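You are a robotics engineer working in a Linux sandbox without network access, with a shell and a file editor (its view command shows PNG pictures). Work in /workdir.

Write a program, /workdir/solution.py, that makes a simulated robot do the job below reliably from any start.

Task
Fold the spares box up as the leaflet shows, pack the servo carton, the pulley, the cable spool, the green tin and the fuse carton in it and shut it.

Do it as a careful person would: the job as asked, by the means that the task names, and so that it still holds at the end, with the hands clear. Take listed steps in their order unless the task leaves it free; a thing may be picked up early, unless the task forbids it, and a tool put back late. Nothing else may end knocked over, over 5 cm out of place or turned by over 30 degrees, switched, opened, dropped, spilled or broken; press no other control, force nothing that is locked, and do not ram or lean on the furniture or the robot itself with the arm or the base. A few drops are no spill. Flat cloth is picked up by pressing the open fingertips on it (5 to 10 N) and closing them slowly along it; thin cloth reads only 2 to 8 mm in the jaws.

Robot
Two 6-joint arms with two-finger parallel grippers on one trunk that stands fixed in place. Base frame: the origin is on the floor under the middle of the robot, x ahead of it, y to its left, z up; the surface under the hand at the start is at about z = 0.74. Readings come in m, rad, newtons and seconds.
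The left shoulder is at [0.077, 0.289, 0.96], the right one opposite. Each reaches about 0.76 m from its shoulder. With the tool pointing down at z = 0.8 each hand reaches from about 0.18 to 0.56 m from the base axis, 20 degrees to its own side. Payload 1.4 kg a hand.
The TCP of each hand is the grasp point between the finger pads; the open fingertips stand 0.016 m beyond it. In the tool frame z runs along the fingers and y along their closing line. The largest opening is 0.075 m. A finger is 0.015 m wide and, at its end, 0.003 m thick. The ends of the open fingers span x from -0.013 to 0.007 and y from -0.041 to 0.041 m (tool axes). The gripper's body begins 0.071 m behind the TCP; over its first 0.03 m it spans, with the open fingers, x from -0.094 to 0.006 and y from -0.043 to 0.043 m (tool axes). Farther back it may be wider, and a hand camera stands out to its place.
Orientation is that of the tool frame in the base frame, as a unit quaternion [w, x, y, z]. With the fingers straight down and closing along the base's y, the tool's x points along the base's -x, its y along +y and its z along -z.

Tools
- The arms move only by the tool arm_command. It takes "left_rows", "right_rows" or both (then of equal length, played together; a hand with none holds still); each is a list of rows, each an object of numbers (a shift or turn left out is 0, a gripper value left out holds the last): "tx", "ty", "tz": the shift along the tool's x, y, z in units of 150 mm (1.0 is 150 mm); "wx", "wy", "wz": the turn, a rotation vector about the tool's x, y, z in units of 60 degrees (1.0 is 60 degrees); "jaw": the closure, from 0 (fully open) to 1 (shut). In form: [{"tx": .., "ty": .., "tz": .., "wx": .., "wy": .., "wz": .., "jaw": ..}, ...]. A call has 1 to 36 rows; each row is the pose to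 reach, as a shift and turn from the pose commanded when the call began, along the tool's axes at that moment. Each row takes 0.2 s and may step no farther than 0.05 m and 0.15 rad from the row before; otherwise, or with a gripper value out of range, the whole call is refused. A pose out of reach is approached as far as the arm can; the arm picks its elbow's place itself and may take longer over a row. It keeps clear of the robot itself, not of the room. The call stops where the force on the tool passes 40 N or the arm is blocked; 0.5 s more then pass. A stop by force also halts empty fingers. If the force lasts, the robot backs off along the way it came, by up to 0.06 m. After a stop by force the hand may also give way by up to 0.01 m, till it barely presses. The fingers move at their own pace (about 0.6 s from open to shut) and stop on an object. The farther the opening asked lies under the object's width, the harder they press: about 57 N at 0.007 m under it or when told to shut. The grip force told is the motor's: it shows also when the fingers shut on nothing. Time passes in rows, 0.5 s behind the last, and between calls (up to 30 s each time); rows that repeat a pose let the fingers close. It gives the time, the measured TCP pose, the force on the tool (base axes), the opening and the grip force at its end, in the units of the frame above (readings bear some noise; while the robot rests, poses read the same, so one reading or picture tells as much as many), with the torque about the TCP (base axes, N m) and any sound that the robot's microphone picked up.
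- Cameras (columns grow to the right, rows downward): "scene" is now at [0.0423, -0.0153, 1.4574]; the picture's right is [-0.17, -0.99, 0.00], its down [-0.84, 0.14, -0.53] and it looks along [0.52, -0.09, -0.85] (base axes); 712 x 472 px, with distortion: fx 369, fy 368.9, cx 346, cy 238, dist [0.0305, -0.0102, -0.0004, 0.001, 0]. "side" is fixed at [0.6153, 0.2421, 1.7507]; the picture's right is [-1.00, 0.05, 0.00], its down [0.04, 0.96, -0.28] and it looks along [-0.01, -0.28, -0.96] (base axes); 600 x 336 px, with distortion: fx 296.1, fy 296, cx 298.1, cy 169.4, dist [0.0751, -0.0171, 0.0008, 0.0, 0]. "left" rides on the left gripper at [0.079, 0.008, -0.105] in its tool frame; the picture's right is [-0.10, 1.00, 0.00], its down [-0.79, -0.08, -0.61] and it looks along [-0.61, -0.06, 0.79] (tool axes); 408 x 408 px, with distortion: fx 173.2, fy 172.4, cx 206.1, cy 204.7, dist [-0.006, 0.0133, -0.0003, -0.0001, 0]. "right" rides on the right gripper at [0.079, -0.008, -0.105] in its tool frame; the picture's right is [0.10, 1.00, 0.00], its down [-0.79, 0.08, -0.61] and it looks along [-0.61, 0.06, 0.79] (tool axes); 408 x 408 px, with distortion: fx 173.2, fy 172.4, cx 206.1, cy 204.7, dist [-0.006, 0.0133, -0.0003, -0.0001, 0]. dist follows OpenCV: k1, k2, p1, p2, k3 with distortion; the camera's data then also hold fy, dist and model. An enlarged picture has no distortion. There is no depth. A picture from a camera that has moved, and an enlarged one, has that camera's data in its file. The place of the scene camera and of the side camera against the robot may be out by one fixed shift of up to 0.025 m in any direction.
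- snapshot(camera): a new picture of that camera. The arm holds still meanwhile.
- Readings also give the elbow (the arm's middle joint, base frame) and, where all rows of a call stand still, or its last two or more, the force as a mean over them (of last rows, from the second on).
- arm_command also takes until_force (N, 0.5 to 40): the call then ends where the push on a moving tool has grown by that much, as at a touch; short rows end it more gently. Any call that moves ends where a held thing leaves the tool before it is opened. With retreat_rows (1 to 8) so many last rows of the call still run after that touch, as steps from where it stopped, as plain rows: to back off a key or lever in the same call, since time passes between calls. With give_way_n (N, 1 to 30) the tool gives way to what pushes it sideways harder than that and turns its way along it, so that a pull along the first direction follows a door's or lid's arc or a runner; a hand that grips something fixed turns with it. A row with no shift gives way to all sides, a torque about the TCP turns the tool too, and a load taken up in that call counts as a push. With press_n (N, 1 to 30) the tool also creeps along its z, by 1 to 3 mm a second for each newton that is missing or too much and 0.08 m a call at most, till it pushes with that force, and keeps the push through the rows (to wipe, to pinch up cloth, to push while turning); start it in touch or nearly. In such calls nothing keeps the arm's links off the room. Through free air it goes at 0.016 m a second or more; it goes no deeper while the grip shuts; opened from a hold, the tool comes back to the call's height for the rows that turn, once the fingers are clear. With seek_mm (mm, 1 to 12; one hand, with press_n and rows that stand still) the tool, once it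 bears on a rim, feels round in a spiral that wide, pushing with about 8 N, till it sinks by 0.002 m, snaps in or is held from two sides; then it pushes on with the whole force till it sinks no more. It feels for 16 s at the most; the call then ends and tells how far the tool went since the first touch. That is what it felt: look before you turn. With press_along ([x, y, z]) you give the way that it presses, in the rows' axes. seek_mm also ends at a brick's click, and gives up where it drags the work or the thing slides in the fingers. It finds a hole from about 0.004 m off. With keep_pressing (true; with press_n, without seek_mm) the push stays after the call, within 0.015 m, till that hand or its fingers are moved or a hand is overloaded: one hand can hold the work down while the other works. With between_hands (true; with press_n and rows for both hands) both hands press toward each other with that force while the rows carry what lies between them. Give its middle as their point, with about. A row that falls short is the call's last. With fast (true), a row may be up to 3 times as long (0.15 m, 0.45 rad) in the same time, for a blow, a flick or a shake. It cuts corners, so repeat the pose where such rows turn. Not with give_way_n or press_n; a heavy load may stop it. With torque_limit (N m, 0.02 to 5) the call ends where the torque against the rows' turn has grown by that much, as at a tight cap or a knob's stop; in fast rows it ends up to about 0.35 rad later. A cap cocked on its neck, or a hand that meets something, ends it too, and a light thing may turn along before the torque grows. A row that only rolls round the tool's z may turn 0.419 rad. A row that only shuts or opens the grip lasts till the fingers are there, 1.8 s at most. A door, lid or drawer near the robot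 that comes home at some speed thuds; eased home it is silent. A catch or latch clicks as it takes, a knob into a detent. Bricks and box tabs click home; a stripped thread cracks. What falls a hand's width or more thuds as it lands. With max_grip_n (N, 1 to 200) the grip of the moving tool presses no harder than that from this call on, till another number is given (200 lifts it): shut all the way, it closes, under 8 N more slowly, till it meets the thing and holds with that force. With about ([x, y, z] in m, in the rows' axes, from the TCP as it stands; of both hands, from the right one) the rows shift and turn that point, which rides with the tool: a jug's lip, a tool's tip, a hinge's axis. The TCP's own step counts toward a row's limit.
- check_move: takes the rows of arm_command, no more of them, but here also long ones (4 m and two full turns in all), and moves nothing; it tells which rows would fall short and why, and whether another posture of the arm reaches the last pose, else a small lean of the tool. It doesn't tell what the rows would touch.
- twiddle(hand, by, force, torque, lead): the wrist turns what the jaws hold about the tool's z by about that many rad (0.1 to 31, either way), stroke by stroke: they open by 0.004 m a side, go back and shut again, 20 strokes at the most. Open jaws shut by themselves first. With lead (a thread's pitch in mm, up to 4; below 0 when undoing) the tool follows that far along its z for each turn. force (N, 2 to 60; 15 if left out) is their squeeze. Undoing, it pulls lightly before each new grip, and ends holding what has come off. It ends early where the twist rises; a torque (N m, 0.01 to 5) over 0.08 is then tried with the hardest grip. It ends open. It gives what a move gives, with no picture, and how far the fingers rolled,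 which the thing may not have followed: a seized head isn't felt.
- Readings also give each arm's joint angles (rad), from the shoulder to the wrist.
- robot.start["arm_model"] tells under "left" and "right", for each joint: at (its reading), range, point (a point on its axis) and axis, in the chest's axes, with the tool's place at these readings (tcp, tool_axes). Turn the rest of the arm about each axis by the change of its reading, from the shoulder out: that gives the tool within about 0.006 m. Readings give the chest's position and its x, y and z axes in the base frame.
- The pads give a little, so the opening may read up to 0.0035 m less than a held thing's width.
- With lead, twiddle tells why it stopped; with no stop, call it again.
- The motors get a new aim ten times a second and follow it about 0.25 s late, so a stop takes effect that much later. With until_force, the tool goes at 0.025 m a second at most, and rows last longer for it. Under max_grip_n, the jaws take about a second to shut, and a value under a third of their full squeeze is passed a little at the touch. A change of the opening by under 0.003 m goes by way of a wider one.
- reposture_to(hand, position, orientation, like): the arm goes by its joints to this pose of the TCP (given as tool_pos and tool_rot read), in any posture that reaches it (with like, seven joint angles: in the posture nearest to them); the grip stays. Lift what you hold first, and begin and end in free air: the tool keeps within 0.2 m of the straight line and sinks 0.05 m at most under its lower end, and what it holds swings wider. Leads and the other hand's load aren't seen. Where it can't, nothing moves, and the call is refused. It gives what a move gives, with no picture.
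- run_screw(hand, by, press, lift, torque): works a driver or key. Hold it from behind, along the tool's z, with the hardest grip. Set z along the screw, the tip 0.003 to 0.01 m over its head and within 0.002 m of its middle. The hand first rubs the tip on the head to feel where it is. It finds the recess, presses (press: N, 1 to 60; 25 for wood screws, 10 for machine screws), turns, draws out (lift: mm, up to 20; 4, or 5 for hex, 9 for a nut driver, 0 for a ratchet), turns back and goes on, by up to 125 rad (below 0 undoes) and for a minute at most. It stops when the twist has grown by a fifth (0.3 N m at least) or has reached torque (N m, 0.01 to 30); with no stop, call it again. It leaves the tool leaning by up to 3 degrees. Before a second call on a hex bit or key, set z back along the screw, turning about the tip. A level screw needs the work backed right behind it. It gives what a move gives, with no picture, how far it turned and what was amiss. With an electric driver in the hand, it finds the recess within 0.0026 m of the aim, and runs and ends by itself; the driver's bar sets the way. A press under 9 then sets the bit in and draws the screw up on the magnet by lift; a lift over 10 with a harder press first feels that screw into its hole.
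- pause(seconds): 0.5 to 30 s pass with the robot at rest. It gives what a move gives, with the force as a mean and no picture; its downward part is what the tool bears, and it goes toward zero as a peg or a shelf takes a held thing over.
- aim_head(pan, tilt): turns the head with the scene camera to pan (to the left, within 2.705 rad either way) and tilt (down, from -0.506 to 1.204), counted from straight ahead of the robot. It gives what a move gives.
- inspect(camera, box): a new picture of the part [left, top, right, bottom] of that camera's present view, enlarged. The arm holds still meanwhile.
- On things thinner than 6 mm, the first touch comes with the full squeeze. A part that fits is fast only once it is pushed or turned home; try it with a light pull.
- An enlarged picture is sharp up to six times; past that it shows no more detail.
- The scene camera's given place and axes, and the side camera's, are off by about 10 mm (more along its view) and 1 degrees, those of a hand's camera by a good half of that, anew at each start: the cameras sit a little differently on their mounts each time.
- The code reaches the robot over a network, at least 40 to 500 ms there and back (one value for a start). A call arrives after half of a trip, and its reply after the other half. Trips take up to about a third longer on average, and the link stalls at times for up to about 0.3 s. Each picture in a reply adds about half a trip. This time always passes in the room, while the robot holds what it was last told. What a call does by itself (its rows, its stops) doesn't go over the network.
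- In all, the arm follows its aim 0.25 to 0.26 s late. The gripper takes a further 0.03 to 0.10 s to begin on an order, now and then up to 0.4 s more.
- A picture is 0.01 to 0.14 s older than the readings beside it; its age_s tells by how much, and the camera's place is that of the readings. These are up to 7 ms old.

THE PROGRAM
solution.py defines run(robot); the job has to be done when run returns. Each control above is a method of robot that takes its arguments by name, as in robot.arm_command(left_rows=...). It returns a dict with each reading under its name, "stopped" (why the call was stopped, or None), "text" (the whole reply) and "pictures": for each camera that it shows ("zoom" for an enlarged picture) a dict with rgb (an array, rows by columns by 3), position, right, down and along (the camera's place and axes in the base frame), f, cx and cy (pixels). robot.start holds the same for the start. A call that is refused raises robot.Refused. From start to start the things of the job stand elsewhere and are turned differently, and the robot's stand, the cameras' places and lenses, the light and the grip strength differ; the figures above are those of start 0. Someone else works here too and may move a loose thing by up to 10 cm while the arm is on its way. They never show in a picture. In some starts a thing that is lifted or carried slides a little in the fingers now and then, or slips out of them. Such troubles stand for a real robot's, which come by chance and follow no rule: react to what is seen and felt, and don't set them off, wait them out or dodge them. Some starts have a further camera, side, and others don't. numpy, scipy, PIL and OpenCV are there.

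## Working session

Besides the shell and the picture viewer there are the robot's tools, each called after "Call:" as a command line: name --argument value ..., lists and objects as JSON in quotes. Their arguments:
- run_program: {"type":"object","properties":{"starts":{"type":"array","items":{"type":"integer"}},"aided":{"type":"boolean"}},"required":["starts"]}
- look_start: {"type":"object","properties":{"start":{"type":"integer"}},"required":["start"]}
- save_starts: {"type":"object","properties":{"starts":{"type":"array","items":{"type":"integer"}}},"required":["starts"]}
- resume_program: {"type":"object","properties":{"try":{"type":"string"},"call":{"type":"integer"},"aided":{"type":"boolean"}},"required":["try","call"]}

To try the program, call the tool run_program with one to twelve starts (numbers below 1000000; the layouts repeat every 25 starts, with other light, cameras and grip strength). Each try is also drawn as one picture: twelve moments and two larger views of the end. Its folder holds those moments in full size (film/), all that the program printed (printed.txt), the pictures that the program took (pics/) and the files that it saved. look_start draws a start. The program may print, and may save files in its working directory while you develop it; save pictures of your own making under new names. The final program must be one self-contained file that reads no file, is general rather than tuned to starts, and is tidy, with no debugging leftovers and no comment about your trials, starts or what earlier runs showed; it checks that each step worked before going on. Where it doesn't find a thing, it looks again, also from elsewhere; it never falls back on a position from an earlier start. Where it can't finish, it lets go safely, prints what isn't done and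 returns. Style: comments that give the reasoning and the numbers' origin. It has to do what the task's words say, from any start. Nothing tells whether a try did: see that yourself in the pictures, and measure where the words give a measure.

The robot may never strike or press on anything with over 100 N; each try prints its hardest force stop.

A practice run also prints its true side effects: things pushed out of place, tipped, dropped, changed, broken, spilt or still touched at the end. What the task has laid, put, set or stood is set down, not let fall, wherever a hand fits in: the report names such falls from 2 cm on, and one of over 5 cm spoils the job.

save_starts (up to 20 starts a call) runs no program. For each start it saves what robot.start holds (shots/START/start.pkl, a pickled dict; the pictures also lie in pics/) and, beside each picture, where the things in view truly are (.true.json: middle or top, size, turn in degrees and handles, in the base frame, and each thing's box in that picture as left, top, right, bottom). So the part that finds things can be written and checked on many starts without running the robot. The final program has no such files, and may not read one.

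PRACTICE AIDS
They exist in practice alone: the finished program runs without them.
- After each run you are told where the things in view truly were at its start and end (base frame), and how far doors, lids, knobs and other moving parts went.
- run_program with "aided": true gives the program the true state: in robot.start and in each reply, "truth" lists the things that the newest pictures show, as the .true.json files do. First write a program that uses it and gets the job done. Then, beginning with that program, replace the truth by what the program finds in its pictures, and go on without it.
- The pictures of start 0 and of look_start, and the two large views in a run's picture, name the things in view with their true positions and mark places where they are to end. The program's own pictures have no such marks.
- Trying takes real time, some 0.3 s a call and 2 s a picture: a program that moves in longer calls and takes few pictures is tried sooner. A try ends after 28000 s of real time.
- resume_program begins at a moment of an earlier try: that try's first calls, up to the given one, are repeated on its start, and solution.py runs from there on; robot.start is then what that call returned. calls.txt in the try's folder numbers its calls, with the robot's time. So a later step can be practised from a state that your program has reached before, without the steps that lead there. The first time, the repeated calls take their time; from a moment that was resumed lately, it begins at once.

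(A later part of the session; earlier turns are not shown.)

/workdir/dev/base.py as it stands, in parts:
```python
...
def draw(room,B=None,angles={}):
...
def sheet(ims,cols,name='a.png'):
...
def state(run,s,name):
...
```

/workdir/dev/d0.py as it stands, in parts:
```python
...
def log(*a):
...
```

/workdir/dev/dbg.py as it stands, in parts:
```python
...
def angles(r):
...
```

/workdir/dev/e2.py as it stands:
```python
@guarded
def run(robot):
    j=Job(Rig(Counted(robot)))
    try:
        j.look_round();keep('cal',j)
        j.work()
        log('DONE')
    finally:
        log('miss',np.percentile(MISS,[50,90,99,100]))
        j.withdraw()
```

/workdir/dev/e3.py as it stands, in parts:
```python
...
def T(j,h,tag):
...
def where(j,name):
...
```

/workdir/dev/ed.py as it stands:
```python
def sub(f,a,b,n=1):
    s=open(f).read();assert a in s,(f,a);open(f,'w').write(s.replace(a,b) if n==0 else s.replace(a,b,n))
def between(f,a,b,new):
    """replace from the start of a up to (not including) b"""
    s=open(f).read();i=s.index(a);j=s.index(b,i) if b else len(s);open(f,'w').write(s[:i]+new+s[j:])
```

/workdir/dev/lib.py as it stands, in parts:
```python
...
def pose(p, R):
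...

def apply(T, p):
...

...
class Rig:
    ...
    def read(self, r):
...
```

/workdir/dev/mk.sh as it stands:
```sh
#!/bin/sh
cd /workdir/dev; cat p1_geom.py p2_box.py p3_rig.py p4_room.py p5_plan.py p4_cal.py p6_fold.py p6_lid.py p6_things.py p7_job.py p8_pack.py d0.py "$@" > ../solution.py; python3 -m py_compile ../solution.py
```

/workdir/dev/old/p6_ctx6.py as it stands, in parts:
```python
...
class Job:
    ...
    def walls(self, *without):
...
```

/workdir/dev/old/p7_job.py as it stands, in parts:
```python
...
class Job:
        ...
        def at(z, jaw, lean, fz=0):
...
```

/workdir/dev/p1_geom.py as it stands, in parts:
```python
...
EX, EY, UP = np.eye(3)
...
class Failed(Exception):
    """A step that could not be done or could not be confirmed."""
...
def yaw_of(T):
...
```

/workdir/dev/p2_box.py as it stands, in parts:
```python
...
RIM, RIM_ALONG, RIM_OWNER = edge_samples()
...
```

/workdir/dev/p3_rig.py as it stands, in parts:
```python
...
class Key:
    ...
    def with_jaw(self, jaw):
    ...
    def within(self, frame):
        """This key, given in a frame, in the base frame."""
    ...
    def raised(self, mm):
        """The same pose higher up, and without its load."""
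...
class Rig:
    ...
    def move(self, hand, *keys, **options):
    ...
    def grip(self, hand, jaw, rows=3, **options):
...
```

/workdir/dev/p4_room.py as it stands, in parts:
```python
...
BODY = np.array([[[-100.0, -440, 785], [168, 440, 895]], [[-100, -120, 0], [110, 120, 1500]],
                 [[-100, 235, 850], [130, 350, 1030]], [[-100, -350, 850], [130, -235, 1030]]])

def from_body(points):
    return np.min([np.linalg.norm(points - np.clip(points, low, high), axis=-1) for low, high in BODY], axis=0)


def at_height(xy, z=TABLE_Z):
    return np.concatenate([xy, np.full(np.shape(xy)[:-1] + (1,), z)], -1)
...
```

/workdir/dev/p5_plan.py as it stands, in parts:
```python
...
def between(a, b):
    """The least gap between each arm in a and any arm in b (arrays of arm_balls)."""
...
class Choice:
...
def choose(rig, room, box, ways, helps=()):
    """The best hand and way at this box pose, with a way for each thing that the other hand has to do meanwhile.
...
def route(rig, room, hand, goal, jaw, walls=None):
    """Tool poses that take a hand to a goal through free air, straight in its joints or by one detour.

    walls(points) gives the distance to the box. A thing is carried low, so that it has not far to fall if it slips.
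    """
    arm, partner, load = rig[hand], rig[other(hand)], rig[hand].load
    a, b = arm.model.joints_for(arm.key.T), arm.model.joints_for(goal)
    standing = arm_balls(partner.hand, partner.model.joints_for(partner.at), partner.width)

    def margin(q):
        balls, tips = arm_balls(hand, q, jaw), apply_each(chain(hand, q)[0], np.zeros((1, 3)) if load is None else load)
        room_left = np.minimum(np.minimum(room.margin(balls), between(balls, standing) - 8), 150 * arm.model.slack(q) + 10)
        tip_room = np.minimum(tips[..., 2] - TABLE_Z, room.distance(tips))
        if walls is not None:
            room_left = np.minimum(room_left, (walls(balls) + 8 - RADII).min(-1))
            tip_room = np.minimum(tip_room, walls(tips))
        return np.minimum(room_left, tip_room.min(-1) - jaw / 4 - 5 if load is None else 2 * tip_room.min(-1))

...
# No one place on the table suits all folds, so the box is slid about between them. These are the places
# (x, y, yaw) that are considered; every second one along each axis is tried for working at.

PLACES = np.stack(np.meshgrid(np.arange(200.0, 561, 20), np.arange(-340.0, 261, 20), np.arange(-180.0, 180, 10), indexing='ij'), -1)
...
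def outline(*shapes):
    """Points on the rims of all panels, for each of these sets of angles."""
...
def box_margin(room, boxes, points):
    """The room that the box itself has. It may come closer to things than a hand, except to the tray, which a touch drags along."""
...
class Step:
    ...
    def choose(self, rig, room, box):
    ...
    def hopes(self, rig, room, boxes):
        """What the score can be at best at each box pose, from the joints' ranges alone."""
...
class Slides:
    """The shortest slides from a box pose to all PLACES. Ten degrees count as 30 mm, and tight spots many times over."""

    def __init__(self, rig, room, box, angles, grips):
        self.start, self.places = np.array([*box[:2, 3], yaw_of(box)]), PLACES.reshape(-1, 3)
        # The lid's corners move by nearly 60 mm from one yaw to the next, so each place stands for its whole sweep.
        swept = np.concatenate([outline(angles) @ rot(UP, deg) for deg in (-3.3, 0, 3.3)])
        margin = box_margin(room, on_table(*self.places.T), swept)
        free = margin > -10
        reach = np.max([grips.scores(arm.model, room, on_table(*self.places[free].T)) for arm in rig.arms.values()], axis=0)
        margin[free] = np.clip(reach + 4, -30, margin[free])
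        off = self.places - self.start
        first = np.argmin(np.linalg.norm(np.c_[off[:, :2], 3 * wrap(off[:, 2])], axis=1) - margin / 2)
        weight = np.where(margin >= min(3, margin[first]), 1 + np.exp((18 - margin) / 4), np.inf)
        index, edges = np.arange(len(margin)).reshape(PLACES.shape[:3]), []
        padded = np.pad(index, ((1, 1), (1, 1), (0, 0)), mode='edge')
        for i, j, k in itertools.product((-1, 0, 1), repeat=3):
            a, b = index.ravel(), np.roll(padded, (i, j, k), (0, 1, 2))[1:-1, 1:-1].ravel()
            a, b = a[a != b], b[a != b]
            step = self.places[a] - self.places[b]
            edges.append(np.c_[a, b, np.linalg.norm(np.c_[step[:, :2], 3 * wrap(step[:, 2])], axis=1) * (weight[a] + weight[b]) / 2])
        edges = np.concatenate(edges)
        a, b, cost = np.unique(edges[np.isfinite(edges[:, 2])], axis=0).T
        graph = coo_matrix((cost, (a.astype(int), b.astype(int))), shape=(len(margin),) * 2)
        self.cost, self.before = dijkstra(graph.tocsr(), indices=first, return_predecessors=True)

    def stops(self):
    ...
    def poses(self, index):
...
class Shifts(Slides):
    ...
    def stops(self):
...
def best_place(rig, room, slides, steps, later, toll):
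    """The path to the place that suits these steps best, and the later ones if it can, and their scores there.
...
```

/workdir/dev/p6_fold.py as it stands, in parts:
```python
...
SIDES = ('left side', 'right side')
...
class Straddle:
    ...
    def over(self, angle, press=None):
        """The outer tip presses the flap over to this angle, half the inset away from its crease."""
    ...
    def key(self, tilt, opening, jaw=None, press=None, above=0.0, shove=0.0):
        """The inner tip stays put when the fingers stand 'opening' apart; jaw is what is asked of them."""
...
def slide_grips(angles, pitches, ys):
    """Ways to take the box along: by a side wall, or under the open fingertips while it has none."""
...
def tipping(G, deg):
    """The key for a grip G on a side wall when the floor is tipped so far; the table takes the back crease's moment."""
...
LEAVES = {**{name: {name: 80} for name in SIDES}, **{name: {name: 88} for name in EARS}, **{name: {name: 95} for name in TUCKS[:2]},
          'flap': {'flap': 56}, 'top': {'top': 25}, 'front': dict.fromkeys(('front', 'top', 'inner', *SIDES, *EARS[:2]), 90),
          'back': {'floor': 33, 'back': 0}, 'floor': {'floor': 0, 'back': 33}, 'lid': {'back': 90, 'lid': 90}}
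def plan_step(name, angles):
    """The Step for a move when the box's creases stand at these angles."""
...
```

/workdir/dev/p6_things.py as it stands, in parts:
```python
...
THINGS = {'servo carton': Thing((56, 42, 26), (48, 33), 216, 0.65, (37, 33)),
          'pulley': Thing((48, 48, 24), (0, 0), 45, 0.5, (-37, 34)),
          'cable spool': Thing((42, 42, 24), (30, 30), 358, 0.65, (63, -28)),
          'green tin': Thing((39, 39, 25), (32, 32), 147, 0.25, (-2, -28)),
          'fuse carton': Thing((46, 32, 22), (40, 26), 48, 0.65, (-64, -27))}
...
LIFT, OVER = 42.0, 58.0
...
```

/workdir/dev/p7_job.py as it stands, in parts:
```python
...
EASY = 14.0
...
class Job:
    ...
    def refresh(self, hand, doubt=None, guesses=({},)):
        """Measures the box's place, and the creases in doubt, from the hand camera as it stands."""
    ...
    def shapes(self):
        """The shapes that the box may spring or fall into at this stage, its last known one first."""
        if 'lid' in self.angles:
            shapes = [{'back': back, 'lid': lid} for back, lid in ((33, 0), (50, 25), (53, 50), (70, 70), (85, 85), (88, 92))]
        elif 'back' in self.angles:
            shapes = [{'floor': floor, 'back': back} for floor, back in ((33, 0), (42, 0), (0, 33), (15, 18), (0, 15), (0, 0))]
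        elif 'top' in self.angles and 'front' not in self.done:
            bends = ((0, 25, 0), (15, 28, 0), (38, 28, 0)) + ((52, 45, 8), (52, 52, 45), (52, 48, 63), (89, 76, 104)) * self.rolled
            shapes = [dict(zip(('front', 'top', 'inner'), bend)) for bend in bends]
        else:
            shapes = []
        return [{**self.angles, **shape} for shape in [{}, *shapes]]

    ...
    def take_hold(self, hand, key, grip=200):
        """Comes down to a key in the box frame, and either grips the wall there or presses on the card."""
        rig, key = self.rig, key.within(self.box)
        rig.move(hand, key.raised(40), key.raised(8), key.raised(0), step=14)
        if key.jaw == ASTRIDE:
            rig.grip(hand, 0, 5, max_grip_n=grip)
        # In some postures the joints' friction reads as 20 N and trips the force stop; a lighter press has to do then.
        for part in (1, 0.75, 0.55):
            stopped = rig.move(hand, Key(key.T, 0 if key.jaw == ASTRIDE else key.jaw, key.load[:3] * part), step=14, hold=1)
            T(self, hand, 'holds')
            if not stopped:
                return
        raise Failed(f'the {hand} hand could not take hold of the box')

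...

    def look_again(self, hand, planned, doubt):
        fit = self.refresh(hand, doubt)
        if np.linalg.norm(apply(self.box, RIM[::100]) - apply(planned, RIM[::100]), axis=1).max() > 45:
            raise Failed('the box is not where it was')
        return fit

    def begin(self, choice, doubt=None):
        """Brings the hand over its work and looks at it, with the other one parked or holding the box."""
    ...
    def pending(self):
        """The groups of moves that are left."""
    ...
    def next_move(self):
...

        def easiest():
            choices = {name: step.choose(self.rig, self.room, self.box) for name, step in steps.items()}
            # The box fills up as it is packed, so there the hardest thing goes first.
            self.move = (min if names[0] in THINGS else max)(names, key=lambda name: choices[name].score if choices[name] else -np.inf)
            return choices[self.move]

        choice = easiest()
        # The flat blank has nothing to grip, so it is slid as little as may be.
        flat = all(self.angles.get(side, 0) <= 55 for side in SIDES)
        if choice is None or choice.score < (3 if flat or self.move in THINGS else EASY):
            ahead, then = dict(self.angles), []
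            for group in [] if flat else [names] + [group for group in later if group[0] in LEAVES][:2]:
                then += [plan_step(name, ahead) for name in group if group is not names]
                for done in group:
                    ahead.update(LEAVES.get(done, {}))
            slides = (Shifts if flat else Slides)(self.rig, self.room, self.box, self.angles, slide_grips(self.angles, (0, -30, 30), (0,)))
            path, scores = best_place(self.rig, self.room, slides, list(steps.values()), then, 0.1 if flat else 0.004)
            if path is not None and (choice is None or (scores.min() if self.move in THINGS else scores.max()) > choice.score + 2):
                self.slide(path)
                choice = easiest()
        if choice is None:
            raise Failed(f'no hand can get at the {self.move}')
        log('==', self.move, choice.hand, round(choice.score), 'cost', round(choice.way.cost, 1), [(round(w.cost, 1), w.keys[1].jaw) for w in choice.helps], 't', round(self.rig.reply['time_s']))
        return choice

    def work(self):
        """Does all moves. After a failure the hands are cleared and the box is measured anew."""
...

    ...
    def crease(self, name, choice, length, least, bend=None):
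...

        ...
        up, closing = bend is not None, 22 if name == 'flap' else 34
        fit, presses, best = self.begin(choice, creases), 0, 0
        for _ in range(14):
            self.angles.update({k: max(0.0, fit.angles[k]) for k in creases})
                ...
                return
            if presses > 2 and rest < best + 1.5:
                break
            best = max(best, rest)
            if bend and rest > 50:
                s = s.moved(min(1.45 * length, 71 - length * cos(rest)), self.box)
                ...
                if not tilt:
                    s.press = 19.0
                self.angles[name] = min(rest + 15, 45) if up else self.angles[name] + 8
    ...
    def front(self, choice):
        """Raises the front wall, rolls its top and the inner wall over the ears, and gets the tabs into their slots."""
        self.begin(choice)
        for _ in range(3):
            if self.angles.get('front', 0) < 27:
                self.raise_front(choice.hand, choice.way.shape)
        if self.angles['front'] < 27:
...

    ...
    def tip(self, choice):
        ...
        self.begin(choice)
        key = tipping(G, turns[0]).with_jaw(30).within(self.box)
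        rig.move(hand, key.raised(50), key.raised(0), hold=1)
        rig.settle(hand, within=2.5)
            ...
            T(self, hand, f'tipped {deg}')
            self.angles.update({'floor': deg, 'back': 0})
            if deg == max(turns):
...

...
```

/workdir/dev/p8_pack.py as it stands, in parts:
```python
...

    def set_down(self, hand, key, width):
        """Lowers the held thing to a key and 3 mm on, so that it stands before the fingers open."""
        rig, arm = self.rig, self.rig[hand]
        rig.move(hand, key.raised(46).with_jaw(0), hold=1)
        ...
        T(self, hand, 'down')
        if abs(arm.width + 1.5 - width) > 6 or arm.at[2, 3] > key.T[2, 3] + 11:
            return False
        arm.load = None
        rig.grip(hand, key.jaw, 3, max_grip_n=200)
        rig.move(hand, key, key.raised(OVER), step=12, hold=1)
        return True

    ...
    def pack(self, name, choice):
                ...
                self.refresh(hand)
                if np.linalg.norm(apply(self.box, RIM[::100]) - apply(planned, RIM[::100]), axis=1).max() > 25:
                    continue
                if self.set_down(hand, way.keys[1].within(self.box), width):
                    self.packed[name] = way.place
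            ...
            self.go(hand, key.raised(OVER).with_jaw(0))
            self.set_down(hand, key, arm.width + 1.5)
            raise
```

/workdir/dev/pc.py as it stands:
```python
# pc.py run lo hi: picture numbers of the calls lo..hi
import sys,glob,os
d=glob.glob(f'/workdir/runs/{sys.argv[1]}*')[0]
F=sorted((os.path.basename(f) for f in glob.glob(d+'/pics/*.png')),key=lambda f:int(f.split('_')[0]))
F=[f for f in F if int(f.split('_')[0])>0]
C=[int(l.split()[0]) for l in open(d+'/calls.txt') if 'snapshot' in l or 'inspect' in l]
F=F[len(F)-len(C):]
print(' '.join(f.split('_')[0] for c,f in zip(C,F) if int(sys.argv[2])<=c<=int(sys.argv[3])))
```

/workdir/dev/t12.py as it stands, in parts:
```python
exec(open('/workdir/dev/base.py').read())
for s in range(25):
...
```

```bash
cd /workdir/dev; grep -H ' holds at' ../runs/07*/log.txt | grep 'w0\.[0-9]' | grep -v 'at([-0-9]* [-0-9]* [0-9])' | cut -c9-130; cat > /tmp/e.py <<'E'
from ed import *
f='p7_job.py'
sub(f,"""            shapes = [{'floor': floor, 'back': back} for floor, back in ((33, 0), (42, 0), (0, 33), (15, 18), (0, 15), (0, 0))]
""","""            bends = ((33, 0), (42, 0), (0, 33), (15, 18)) + ((0, 15), (0, 0)) * ('back' not in self.done)
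            shapes = [{'floor': floor, 'back': back} for floor, back in bends]
""")
sub(f,"""        key = tipping(G, turns[0]).with_jaw(30).within(self.box)
""","""        key, bend = tipping(G, turns[0]).with_jaw(30).within(self.box), self.angles.get('floor', 0) + self.angles.get('back', 0)
""")
sub(f,"self.angles.update({'floor': deg, 'back': 0})","self.angles.update({'floor': deg, 'back': max(bend - deg, 0)})")
sub(f,"""            rig.grip(hand, 0, 5, max_grip_n=grip)
""","""            rig.grip(hand, 0, 5, max_grip_n=grip)
            # The card reads 2 mm between the pads.
            if rig[hand].width < 1:
                raise Failed(f'the {hand} hand missed the side wall')
""")
sub(f,"""    def look_again(self, hand, planned, doubt):
        fit = self.refresh(hand, doubt)
        if np.linalg.norm(apply(self.box, RIM[::100]) - apply(planned, RIM[::100]), axis=1).max() > 45:
""","""    def strayed(self, planned):
        \"\"\"How far any part of the card lies from where it would with the box at this pose.\"\"\"
        return np.linalg.norm(apply(self.box, RIM[::100]) - apply(planned, RIM[::100]), axis=1).max()

    def look_again(self, hand, planned, doubt):
        fit = self.refresh(hand, doubt)
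        if self.strayed(planned) > 45:
""")
sub('p8_pack.py',"if np.linalg.norm(apply(self.box, RIM[::100]) - apply(planned, RIM[::100]), axis=1).max() > 25:","if self.strayed(planned) > 25:")
sub(f,"""        # The flat blank has nothing to grip, so it is slid as little as may be.
        flat = all(self.angles.get(side, 0) <= 55 for side in SIDES)
        if choice is None or choice.score < (3 if flat or self.move in THINGS else EASY):
""","""        # The flat blank has nothing to grip, so it is slid as little as may be; a lid that is down covers the walls.
        flat, covered = all(self.angles.get(side, 0) <= 55 for side in SIDES), self.angles.get('back', 0) + self.angles.get('lid', 0) > 145
        if not covered and (choice is None or choice.score < (3 if flat or self.move in THINGS else EASY)):
""")
sub(f,"""        fit, presses, best = self.begin(choice, creases), 0, 0
""","""        fit, presses, best, idle = self.begin(choice, creases), 0, 0, 0
        planned = self.box
""")
sub(f,"""            if presses > 2 and rest < best + 1.5:
                break
            best = max(best, rest)
""","""            # Each stroke that slips off drags the box along by up to 15 mm, so another way is tried before it meets something.
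            idle, best = idle + 1 if rest < best + 1.5 else 0, max(best, rest)
            if idle > (0 if presses > 2 else 4) or self.strayed(planned) > 50:
                break
""")
f='p5_plan.py'
sub(f,"""    walls(points) gives the distance to the box. A thing is carried low, so that it has not far to fall if it slips.
""","""    walls(points) gives the distance to the box. A thing is carried low, so that it has not far to fall if it slips,
    but so that it passes the walls even if it has slid down to the fingertips.
""")
sub(f,"""            tip_room = np.minimum(tip_room, walls(tips))
""","""            tip_room = np.min([tip_room, *(walls(tips - mm * UP) for mm in ((0,) if load is None else (0, 15)))], axis=0)
""")
f='p8_pack.py'
sub(f,"""    def set_down(self, hand, key, width):
        \"\"\"Lowers the held thing to a key and 3 mm on, so that it stands before the fingers open.\"\"\"
""","""    def set_down(self, hand, key, width, early):
        \"\"\"Lowers the held thing to a key and 3 mm on, so that it stands before the fingers open.

        Tells whether it was let go, which it isn't if it meets something more than 'early' mm too soon.
        \"\"\"
""")
sub(f,"arm.at[2, 3] > key.T[2, 3] + 11:","arm.at[2, 3] > key.T[2, 3] + early:")
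sub(f,"""        arm.load = None
        rig.grip(hand, key.jaw, 3, max_grip_n=200)
        rig.move(hand, key, key.raised(OVER), step=12, hold=1)
""","""        arm.load, rest = None, key.raised(max(0, arm.at[2, 3] - key.T[2, 3] - 3))
        if rest.T[2, 3] > key.T[2, 3] + 3:
            rig.move(hand, rest.with_jaw(0), hold=1)
        rig.grip(hand, key.jaw, 3, max_grip_n=200)
        rig.move(hand, rest, key.raised(OVER), step=12, hold=1)
""")
sub(f,"""            for _ in range(3):
                planned = self.box
""","""            # If it stops short twice in a free place, it has slid down between the pads, which cover 21 mm of it.
            for early in (11, 21, 21):
                planned = self.box
""")
sub(f,"way.keys[1].within(self.box), width):","way.keys[1].within(self.box), width, early):")
sub(f,"self.set_down(hand, key, arm.width + 1.5)","self.set_down(hand, key, arm.width + 1.5, 21)")
E
PYTHONPATH=. python3 /tmp/e.py; ./mk.sh e3.py e2.py; python3 - <<'E'
import glob,re,numpy as np
# per crease call: rests and box creep
for name in ('side','top','wing','flap'):
    idles=[];creep=[]
    for f in glob.glob('/workdir/runs/07[0-57]*/log.txt'):
        for blk in open(f).read().split('\n== ')[1:]:
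            if name not in blk.split(' cost')[0]: continue
            blk=re.split(r'\n(?:saved|FAILED)',blk)[0]
            r=[int(x) for x in re.findall(r'\n +rest (-?\d+)',blk)]
            b=np.array([[float(v) for v in m] for m in re.findall(r'box \[ *(-?[\d.]+) +(-?[\d.]+) *\] (-?[\d.]+)',blk)])
            idle=best=mx=0
            for v in r[:-1]:
                idle=idle+1 if v<best+1.5 else 0;best=max(best,v);mx=max(mx,idle)
            idles.append(mx)
            if len(b): d=b[-1]-b[0];creep.append(round(np.hypot(*d[:2])+abs((d[2]+180)%360-180)*5))
    print(name,np.bincount(idles),sorted(creep)[-12:])
E
```

```text
072_start63/log.txt:749 holds at(116 29 46) lag(-5 1 -24) w0.0 F(-1 0 9) rs=91 l=95 lf=84 box (362 -304 741 -20 0) 
077_start118/log.txt:727 holds at(-110 32 54) lag(-1 -2 -32) w0.0 F(2 1 11) bw=87 box (335 -42 741 -177 0) 
077_start118/log.txt:785 holds at(-110 32 54) lag(-1 -2 -32) w0.1 F(1 -0 10) box (394 -46 741 -179 0) 
077_start118/log.txt:818 holds at(104 29 55) lag(8 1 -33) w0.2 F(1 1 18)  
077_start118/log.txt:851 holds at(103 29 55) lag(8 1 -33) w0.1 F(1 1 17)  
077_start118/log.txt:870 holds at(-104 5 57) lag(-7 -5 -35) w0.0 F(-1 -1 11) box (573 -11 741 164 0) 
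077_start118/log.txt:892 holds at(110 30 24) lag(1 0 -2) w0.0 F(-0 -0 0)  
side [ 2 54  7  3  0  1  0  1  0  0  1] [41, 45, 45, 45, 61, 67, 68, 71, 75, 91, 124, 140]
top [ 9 20  0  1  0  0  0  0  0  0  0  1] [25, 26, 27, 29, 30, 31, 34, 49, 50, 58, 59, 201]
wing [27 31  2] [17, 18, 19, 21, 22, 24, 25, 26, 30, 35, 40, 44]
flap [13 20  4] [5, 5, 5, 5, 6, 6, 7, 7, 7, 24, 24, 28]
```

```bash
cd /workdir/dev; cat > /tmp/e.py <<'E'
from ed import *
sub('p8_pack.py',"""        arm.load, rest = None, key.raised(max(0, arm.at[2, 3] - key.T[2, 3] - 3))
        if rest.T[2, 3] > key.T[2, 3] + 3:
            rig.move(hand, rest.with_jaw(0), hold=1)
        rig.grip(hand, key.jaw, 3, max_grip_n=200)
        rig.move(hand, rest, key.raised(OVER), step=12, hold=1)
""","""        arm.load = None
        rig.grip(hand, key.jaw, 3, max_grip_n=200)
        rig.move(hand, key, key.raised(OVER), step=12, hold=1)
""")
sub('p7_job.py',"s.press = 19.0","s.press = max(19.0, s.press - 3.5)")
E
PYTHONPATH=. python3 /tmp/e.py; ./mk.sh e3.py e2.py; grep -n 'press' p6_fold.py | head -14
cat > /tmp/t.py <<'E'
exec(open('/workdir/dev/base.py').read())
import glob,re,sys
from multiprocessing import Pool
S={}
for f in sorted(glob.glob('/workdir/runs/07*/top.pkl')):
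    r,s=map(int,re.findall(r'(\d+)_start(\d+)',f)[0]);S[s%25]=(r,s)
def one(rs):
    try:
        j,g=state(*rs,'top')
        st=plan_step('front',j.angles)
        sl=Slides(g,j.room,j.box,j.angles,slide_grips(j.angles,(0,-30,30),(0,)))
        path,sc=best_place(g,j.room,sl,[st],[],0.004)
        return rs,sc.round(),None if path is None else (path[-1][:2,3],round(yaw_of(path[-1])))
    except Exception as e: return rs,repr(e)
log=lambda *a:None
for k in sorted(S): print(k,one(S[k]),flush=True)
E
nproc; timeout 280 python3 /tmp/t.py
```

```text
29:    def __init__(self, name, along, flip, pitch, inset, box=np.eye(4), press=21.0):
30:        self.name, self.along, self.flip, self.pitch, self.inset, self.press = name, along, flip, pitch, inset, press
36:        return Straddle(self.name, self.along, self.flip, self.pitch, inset, box, self.press)
42:    def over(self, angle, press=None):
43:        """The outer tip presses the flap over to this angle, half the inset away from its crease."""
46:        return self.key(math.degrees(math.atan2(z, x)), math.hypot(x, z), math.hypot(x, z) - 1.5, press, shove=3 * sin(angle))
48:    def key(self, tilt, opening, jaw=None, press=None, above=0.0, shove=0.0):
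59:        return Key(pose(middle, R), opening if jaw is None else jaw, -(self.press if press is None else press) * UP - shove * F[:3, 0], at=pin)
82:    An arm that leans far out is too soft for the full press.
85:        for roll, press in itertools.product((0, 50, -50) if deg else range(0, 360, 45), {0: [17], 18: [17], 32: [17, 11], 44: [11]}[deg]):
87:            key = Key(pose([*spot, CARD + 5 * sin(deg)], R), 0, -press * UP)
88:            yield Way([key.raised(80), key], 0.05 * deg + 0.3 * k + (17 - press) / 2)
89:    for (G, pitch, _), press in itertools.product(wall_grips(sides, (0, -15, 15, -30, 30, -42, 42), ys, z), (14, 8)):
90:        key = Key(G, ASTRIDE, -press * UP)
2
0 ((70, 0), array([16.]), (array([ 360., -180.]), 140))
1 ((72, 51), array([15.]), (array([ 360., -220.]), 140))
2 ((71, 27), array([-inf]), None)
3 ((70, 3), array([16.]), (array([ 360., -180.]), 140))
4 ((71, 29), array([11.]), (array([ 360., -140.]), -140))
5 ((70, 5), array([18.]), (array([ 480., -140.]), -80))
6 ((71, 31), array([9.]), (array([ 320., -220.]), 120))
7 ((77, 107), array([14.]), (array([ 400., -180.]), -120))
8 ((71, 33), array([14.]), (array([ 360., -220.]), 140))
9 ((71, 34), array([20.]), (array([480., -60.]), -120))
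10 ((71, 35), array([22.]), (array([ 400., -100.]), -140))
11 ((71, 36), array([15.]), (array([ 360., -220.]), 140))
12 ((70, 12), array([19.]), (array([ 440., -140.]), -80))
13 ((72, 63), array([16.]), (array([ 360., -220.]), 140))
14 ((71, 39), array([20.]), (array([ 400., -100.]), -140))
15 ((71, 40), array([16.]), (array([ 360., -220.]), 140))
16 ((71, 41), array([21.]), (array([440.,  20.]), -40))
17 ((71, 42), array([21.]), (array([400., -20.]), -120))
18 ((77, 43), array([16.]), (array([ 360., -220.]), 140))
19 ((77, 119), array([-1.]), (array([ 320., -260.]), 140))
20 ((72, 45), array([20.]), (array([ 400., -100.]), -140))
22 ((70, 22), array([16.]), (array([ 360., -220.]), 140))
23 ((77, 48), array([12.]), (array([ 320., -220.]), 120))
24 ((72, 49), array([18.]), (array([ 400., -100.]), -140))
```

```bash
cd /workdir/dev; sed -i 's/s.press = max(19.0, s.press - 3.5)/s.press = 19.0/' p7_job.py; sed -n '330,382p' p5_plan.py; grep -h '^place\|^== front' ../runs/071_start27/log.txt | tail -n +1 | grep -B1 '== front'; cat > /tmp/t.py <<'E'
exec(open('/workdir/dev/base.py').read())
ims=[]
for rs in ((71,27),(77,119)):
    j,g=state(*rs,'top')
    st=plan_step('front',j.angles)
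    sl=Slides(g,j.room,j.box,j.angles,slide_grips(j.angles,(0,-30,30),(0,)))
    ok=np.nonzero(np.isfinite(sl.cost))[0]
    m=box_margin(j.room,sl.poses(ok),st.points)
    print(rs,len(ok),len(sl.stops()),(m>0).sum())
    ok=ok[m>0];m=m[m>0];h=st.hopes(g,j.room,sl.poses(ok))
    res=[]
    for i in np.argsort(-h)[:150]:
        if h[i]<-50: break
        c=st.choose(g,j.room,sl.poses(ok[i]))
        if c: res.append((round(c.score),tuple(sl.places[ok[i]].astype(int).tolist()),round(m[i]),c.hand))
    print(sorted(res)[::-1][:10])
    ims.append(cv2.resize(draw(j.room,j.box,j.angles),None,fx=2,fy=2,interpolation=0))
sheet(ims,2)
E
timeout 280 python3 /tmp/t.py
```

```text
            a, b = a[a != b], b[a != b]
            step = self.places[a] - self.places[b]
            edges.append(np.c_[a, b, np.linalg.norm(np.c_[step[:, :2], 3 * wrap(step[:, 2])], axis=1) * (weight[a] + weight[b]) / 2])
        edges = np.concatenate(edges)
        a, b, cost = np.unique(edges[np.isfinite(edges[:, 2])], axis=0).T
        graph = coo_matrix((cost, (a.astype(int), b.astype(int))), shape=(len(margin),) * 2)
        self.cost, self.before = dijkstra(graph.tocsr(), indices=first, return_predecessors=True)

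    def stops(self):
        index = np.arange(len(self.cost)).reshape(PLACES.shape[:3])[::2, ::2, ::2].ravel()
        return index[np.isfinite(self.cost[index])]

    def poses(self, index):
        return on_table(*self.places[index].T)

    def path(self, index):
        """The box poses on the way to a place, with the grid's corners rounded off."""
        chain_ = [index]
        while self.before[chain_[-1]] >= 0:
            chain_.append(self.before[chain_[-1]])
        path = np.vstack([self.start, self.places[chain_[::-1]]])
        path[:, 2] = np.degrees(np.unwrap(np.radians(path[:, 2])))
        for _ in range(2):
            path[1:-1] = (path[:-2] + 2 * path[1:-1] + path[2:]) / 4
        return on_table(*path.T)


class Shifts(Slides):
    """Straight slides without a turn, which is all that fingertips pressed on the flat blank can do."""

    def __init__(self, rig, room, box, angles, grips):
        self.start = np.array([*box[:2, 3], yaw_of(box)])
        self.places = self.start + [(x, y, 0) for x in range(-160, 161, 20) for y in range(-160, 161, 20)]
        points, self.cost = outline(angles), np.linalg.norm(self.places - self.start, axis=1)
        for i in range(len(self.cost)):
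            margin = box_margin(room, self.path(i), points)
            reach = max(grips.margins(arm.model, room, self.path(i)).min(0).max() for arm in rig.arms.values())
            if margin.min() < min(3, margin[0] - 2) or reach < TIGHT:
                self.cost[i] = np.inf

    def stops(self):
        return np.nonzero(np.isfinite(self.cost))[0]

    def path(self, index):
        return on_table(*np.linspace(self.start, self.places[index], 5).T)


def worth(score):
    """What a step's score adds to a place: nothing if it can't be done, and no more beyond an easy 20."""
    return np.where(np.isfinite(score), np.clip(score + 4, 1, 24), 0)


def best_place(rig, room, slides, steps, later, toll):
place (360 -220 140) (14 19 -2 -inf -inf) evals 36 cost 2796
== front left 14 cost 8.0 [(1.2, 0), (np.float64(0.6), 0)] t 906
place (400 -180 160) (12 10 7 -inf 21) evals 83 cost 97
== front left 13 cost 8.0 [(0.3, 0), (np.float64(1.0), 0)] t 1019
(71, 27) 97 13 97
[]
(77, 119) 458 65 394
[(10, (360, -200, -130), 3, 'left'), (7, (340, -260, 140), 23, 'left'), (7, (320, -260, 130), 18, 'left'), (2, (320, -220, 150), 10, 'left'), (2, (300, -240, 120), 8, 'left'), (1, (340, -260, 150), 25, 'left'), (1, (340, -260, 110), 20, 'right'), (0, (360, -200, -120), 3, 'left'), (0, (320, -240, 150), 10, 'left'), (-1, (340, -240, 150), 18, 'left')]
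```

View /workdir/dev/a.png

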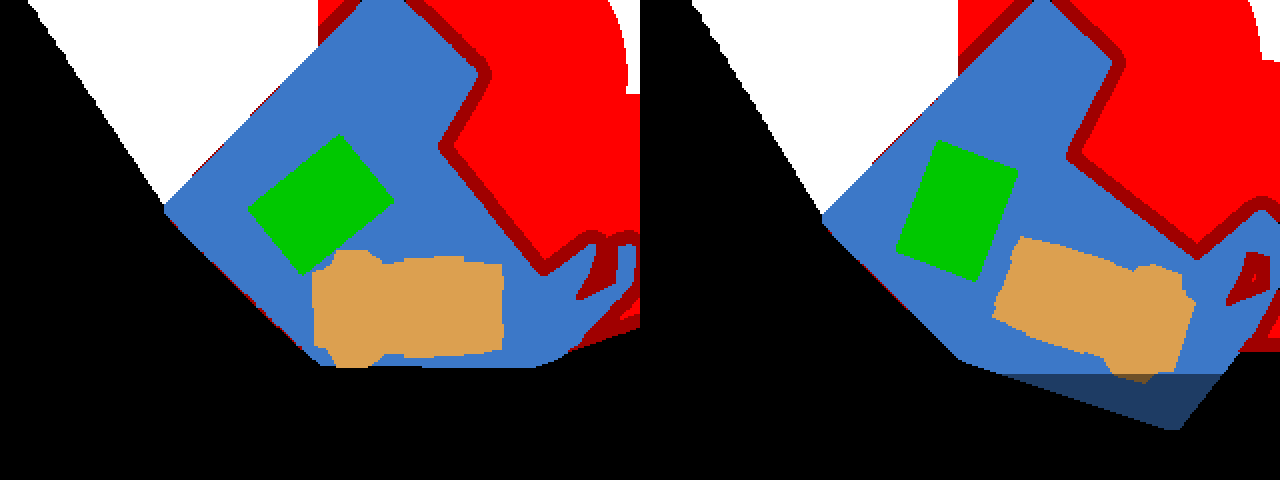

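```bash
cd /workdir/dev; cat > /tmp/e.py <<'E'
from ed import *
sub('p4_room.py',"""def from_body(points):
    return np.min([np.linalg.norm(points - np.clip(points, low, high), axis=-1) for low, high in BODY], axis=0)
""","""def from_body(points):
    \"\"\"How far points are from the robot's body; inside it, minus their depth behind its front.\"\"\"
    gaps = np.min([np.linalg.norm(points - np.clip(points, low, high), axis=-1) for low, high in BODY], axis=0)
    return np.where(gaps > 0, gaps, points[..., 0] - BODY[0, 1, 0])
""")
f='p5_plan.py'
sub(f,"""    \"\"\"The shortest slides from a box pose to all PLACES. Ten degrees count as 30 mm, and tight spots many times over.\"\"\"

    def __init__(self, rig, room, box, angles, grips):
        self.start, self.places = np.array([*box[:2, 3], yaw_of(box)]), PLACES.reshape(-1, 3)
""","""    \"\"\"The shortest slides from a box pose to all PLACES that leave it the 'least' room on the way.

    Ten degrees count as 30 mm, and tight spots many times over.
    \"\"\"

    def __init__(self, rig, room, box, angles, grips, least=3, stride=2):
        self.start, self.places, self.stride = np.array([*box[:2, 3], yaw_of(box)]), PLACES.reshape(-1, 3), stride
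""")
sub(f,"""        margin[free] = np.clip(reach + 4, -30, margin[free])
""","""        margin[free] = np.clip(reach + 4, -30, margin[free])
""")
sub(f,"np.where(margin >= min(3, margin[first])","np.where(margin >= min(least, margin[first])")
sub(f,"""        index = np.arange(len(self.cost)).reshape(PLACES.shape[:3])[::2, ::2, ::2].ravel()
        return index[np.isfinite(self.cost[index])]
""","""        \"\"\"The places to try for working at; 1000 of them take some seconds to weigh up.\"\"\"
        index = np.arange(len(self.cost)).reshape(PLACES.shape[:3])[::self.stride, ::self.stride, ::self.stride].ravel()
        index = index[np.argsort(self.cost[index])[:1000]]
        return index[np.isfinite(self.cost[index])]
""")
sub(f,"""    def __init__(self, rig, room, box, angles, grips):
        self.start = np.array([*box[:2, 3], yaw_of(box)])
        self.places = self.start + [(x, y, 0) for x in range(-160, 161, 20) for y in range(-160, 161, 20)]
""","""    def __init__(self, rig, room, box, angles, grips, least, stride):
        self.start = np.array([*box[:2, 3], yaw_of(box)])
        self.places = self.start + [(x, y, 0) for x, y in itertools.product(range(-160, 161, 10 * stride), repeat=2)]
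""")
sub(f,"if margin.min() < min(3, margin[0] - 2) or","if margin.min() < min(least, margin[0] - 2) or")
sub(f,"""# (x, y, yaw) that are considered; every second one along each axis is tried for working at.""","""# (x, y, yaw) that are considered; as a rule, every second one along each axis is tried for working at.""")
f='p7_job.py'
between(f,"            ahead, then = dict(self.angles), []","            if path is not None and (choice is None","""            path, scores = self.better_place(steps, [] if flat else later, flat, choice is None)
""")
sub(f,"""    def work(self):""","""    def better_place(self, steps, later, flat, needed):
        \"\"\"The path to the best place for some steps (name -> Step) and the two groups after them, and the steps' scores there.\"\"\"
        ahead, then = dict(self.angles), []
        for group in [steps] + [group for group in later if group[0] in LEAVES][:2]:
            then += [plan_step(name, ahead) for name in group if group is not steps]
            for name in group:
                ahead.update(LEAVES.get(name, {}))
        # On a crowded table the few good places may lie between those tried first. Only if there is
        # none at all is the box squeezed through gaps where it may brush something.
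        for least, stride, enough in ((3, 2, 2), (3, 1, -np.inf), (-8, 1, -np.inf))[:2 + needed]:
            slides = (Shifts if flat else Slides)(self.rig, self.room, self.box, self.angles, slide_grips(self.angles, (0, -30, 30), (0,)), least, stride)
            path, scores = best_place(self.rig, self.room, slides, list(steps.values()), then, 0.1 if flat else 0.004)
            if scores.max() > enough:
                break
            then = []
        return path, scores

    def work(self):""")
E
cat ed.py; PYTHONPATH=. python3 /tmp/e.py; ./mk.sh e3.py e2.py; grep -n 'def next_move' -A32 p7_job.py | tail -20; cat > /tmp/t.py <<'E'
exec(open('/workdir/dev/base.py').read())
import time
log=print
for rs in ((71,27),(77,119),(70,5)):
    j,g=state(*rs,'top');t=time.time()
    path,sc=j.better_place({'front':plan_step('front',j.angles)},j.pending()[1:],False,True)
    print(rs,sc,time.time()-t)
    if path is not None: print(box_margin(j.room,path,outline(j.angles)).round())
    print(len(Slides(g,j.room,j.box,j.angles,slide_grips(j.angles,(0,-30,30),(0,))).stops()))
E
timeout 280 python3 /tmp/t.py
```

```text
def sub(f,a,b,n=1):
    s=open(f).read();assert a in s,(f,a);open(f,'w').write(s.replace(a,b) if n==0 else s.replace(a,b,n))
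def between(f,a,b,new):
    """replace from the start of a up to (not including) b"""
    s=open(f).read();i=s.index(a);j=s.index(b,i) if b else len(s);open(f,'w').write(s[:i]+new+s[j:])
298-
299-        choice = easiest()
300-        # The flat blank has nothing to grip, so it is slid as little as may be; a lid that is down covers the walls.
301-        flat, covered = all(self.angles.get(side, 0) <= 55 for side in SIDES), self.angles.get('back', 0) + self.angles.get('lid', 0) > 145
302-        if not covered and (choice is None or choice.score < (3 if flat or self.move in THINGS else EASY)):
303-            path, scores = self.better_place(steps, [] if flat else later, flat, choice is None)
304-            if path is not None and (choice is None or (scores.min() if self.move in THINGS else scores.max()) > choice.score + 2):
305-                self.slide(path)
306-                choice = easiest()
307-        if choice is None:
308-            raise Failed(f'no hand can get at the {self.move}')
309-        log('==', self.move, choice.hand, round(choice.score), 'cost', round(choice.way.cost, 1), [(round(w.cost, 1), w.keys[1].jaw) for w in choice.helps], 't', round(self.rig.reply['time_s']))
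310-        return choice
311-
312-    def better_place(self, steps, later, flat, needed):
313-        """The path to the best place for some steps (name -> Step) and the two groups after them, and the steps' scores there."""
314-        ahead, then = dict(self.angles), []
315-        for group in [steps] + [group for group in later if group[0] in LEAVES][:2]:
316-            then += [plan_step(name, ahead) for name in group if group is not steps]
317-            for name in group:
place (360 -240 140) (8) evals 151 cost 16090
(71, 27) [8.4] 28.483409643173218
[-5.  7. 16. 24. 25. 25. 25. 25. 20. 12.  2.  4.  4. 12. 25. 25. 25. 25. 17.]
13
place (360 -260 140) (-6 19 -inf -inf -inf) evals 16 cost 249
place (360 -200 -130) (10) evals 61 cost 962
(77, 119) [9.6] 10.862822771072388
[25. 25. 25. 25. 17. 14. 16. 18. 17. 13.]
65
place (400 -100 -140) (16 15 -inf 14 -inf) evals 52 cost 749
(70, 5) [15.8] 13.12372088432312
[25. 25. 25. 25. 25. 23. 24. 14. 13. 17. 15. 15. 15.]
443
```

```bash
cd /workdir; tail -3 solution.py
```

```text
    finally:
        log('miss',np.percentile(MISS,[50,90,99,100]))
        j.withdraw()
```

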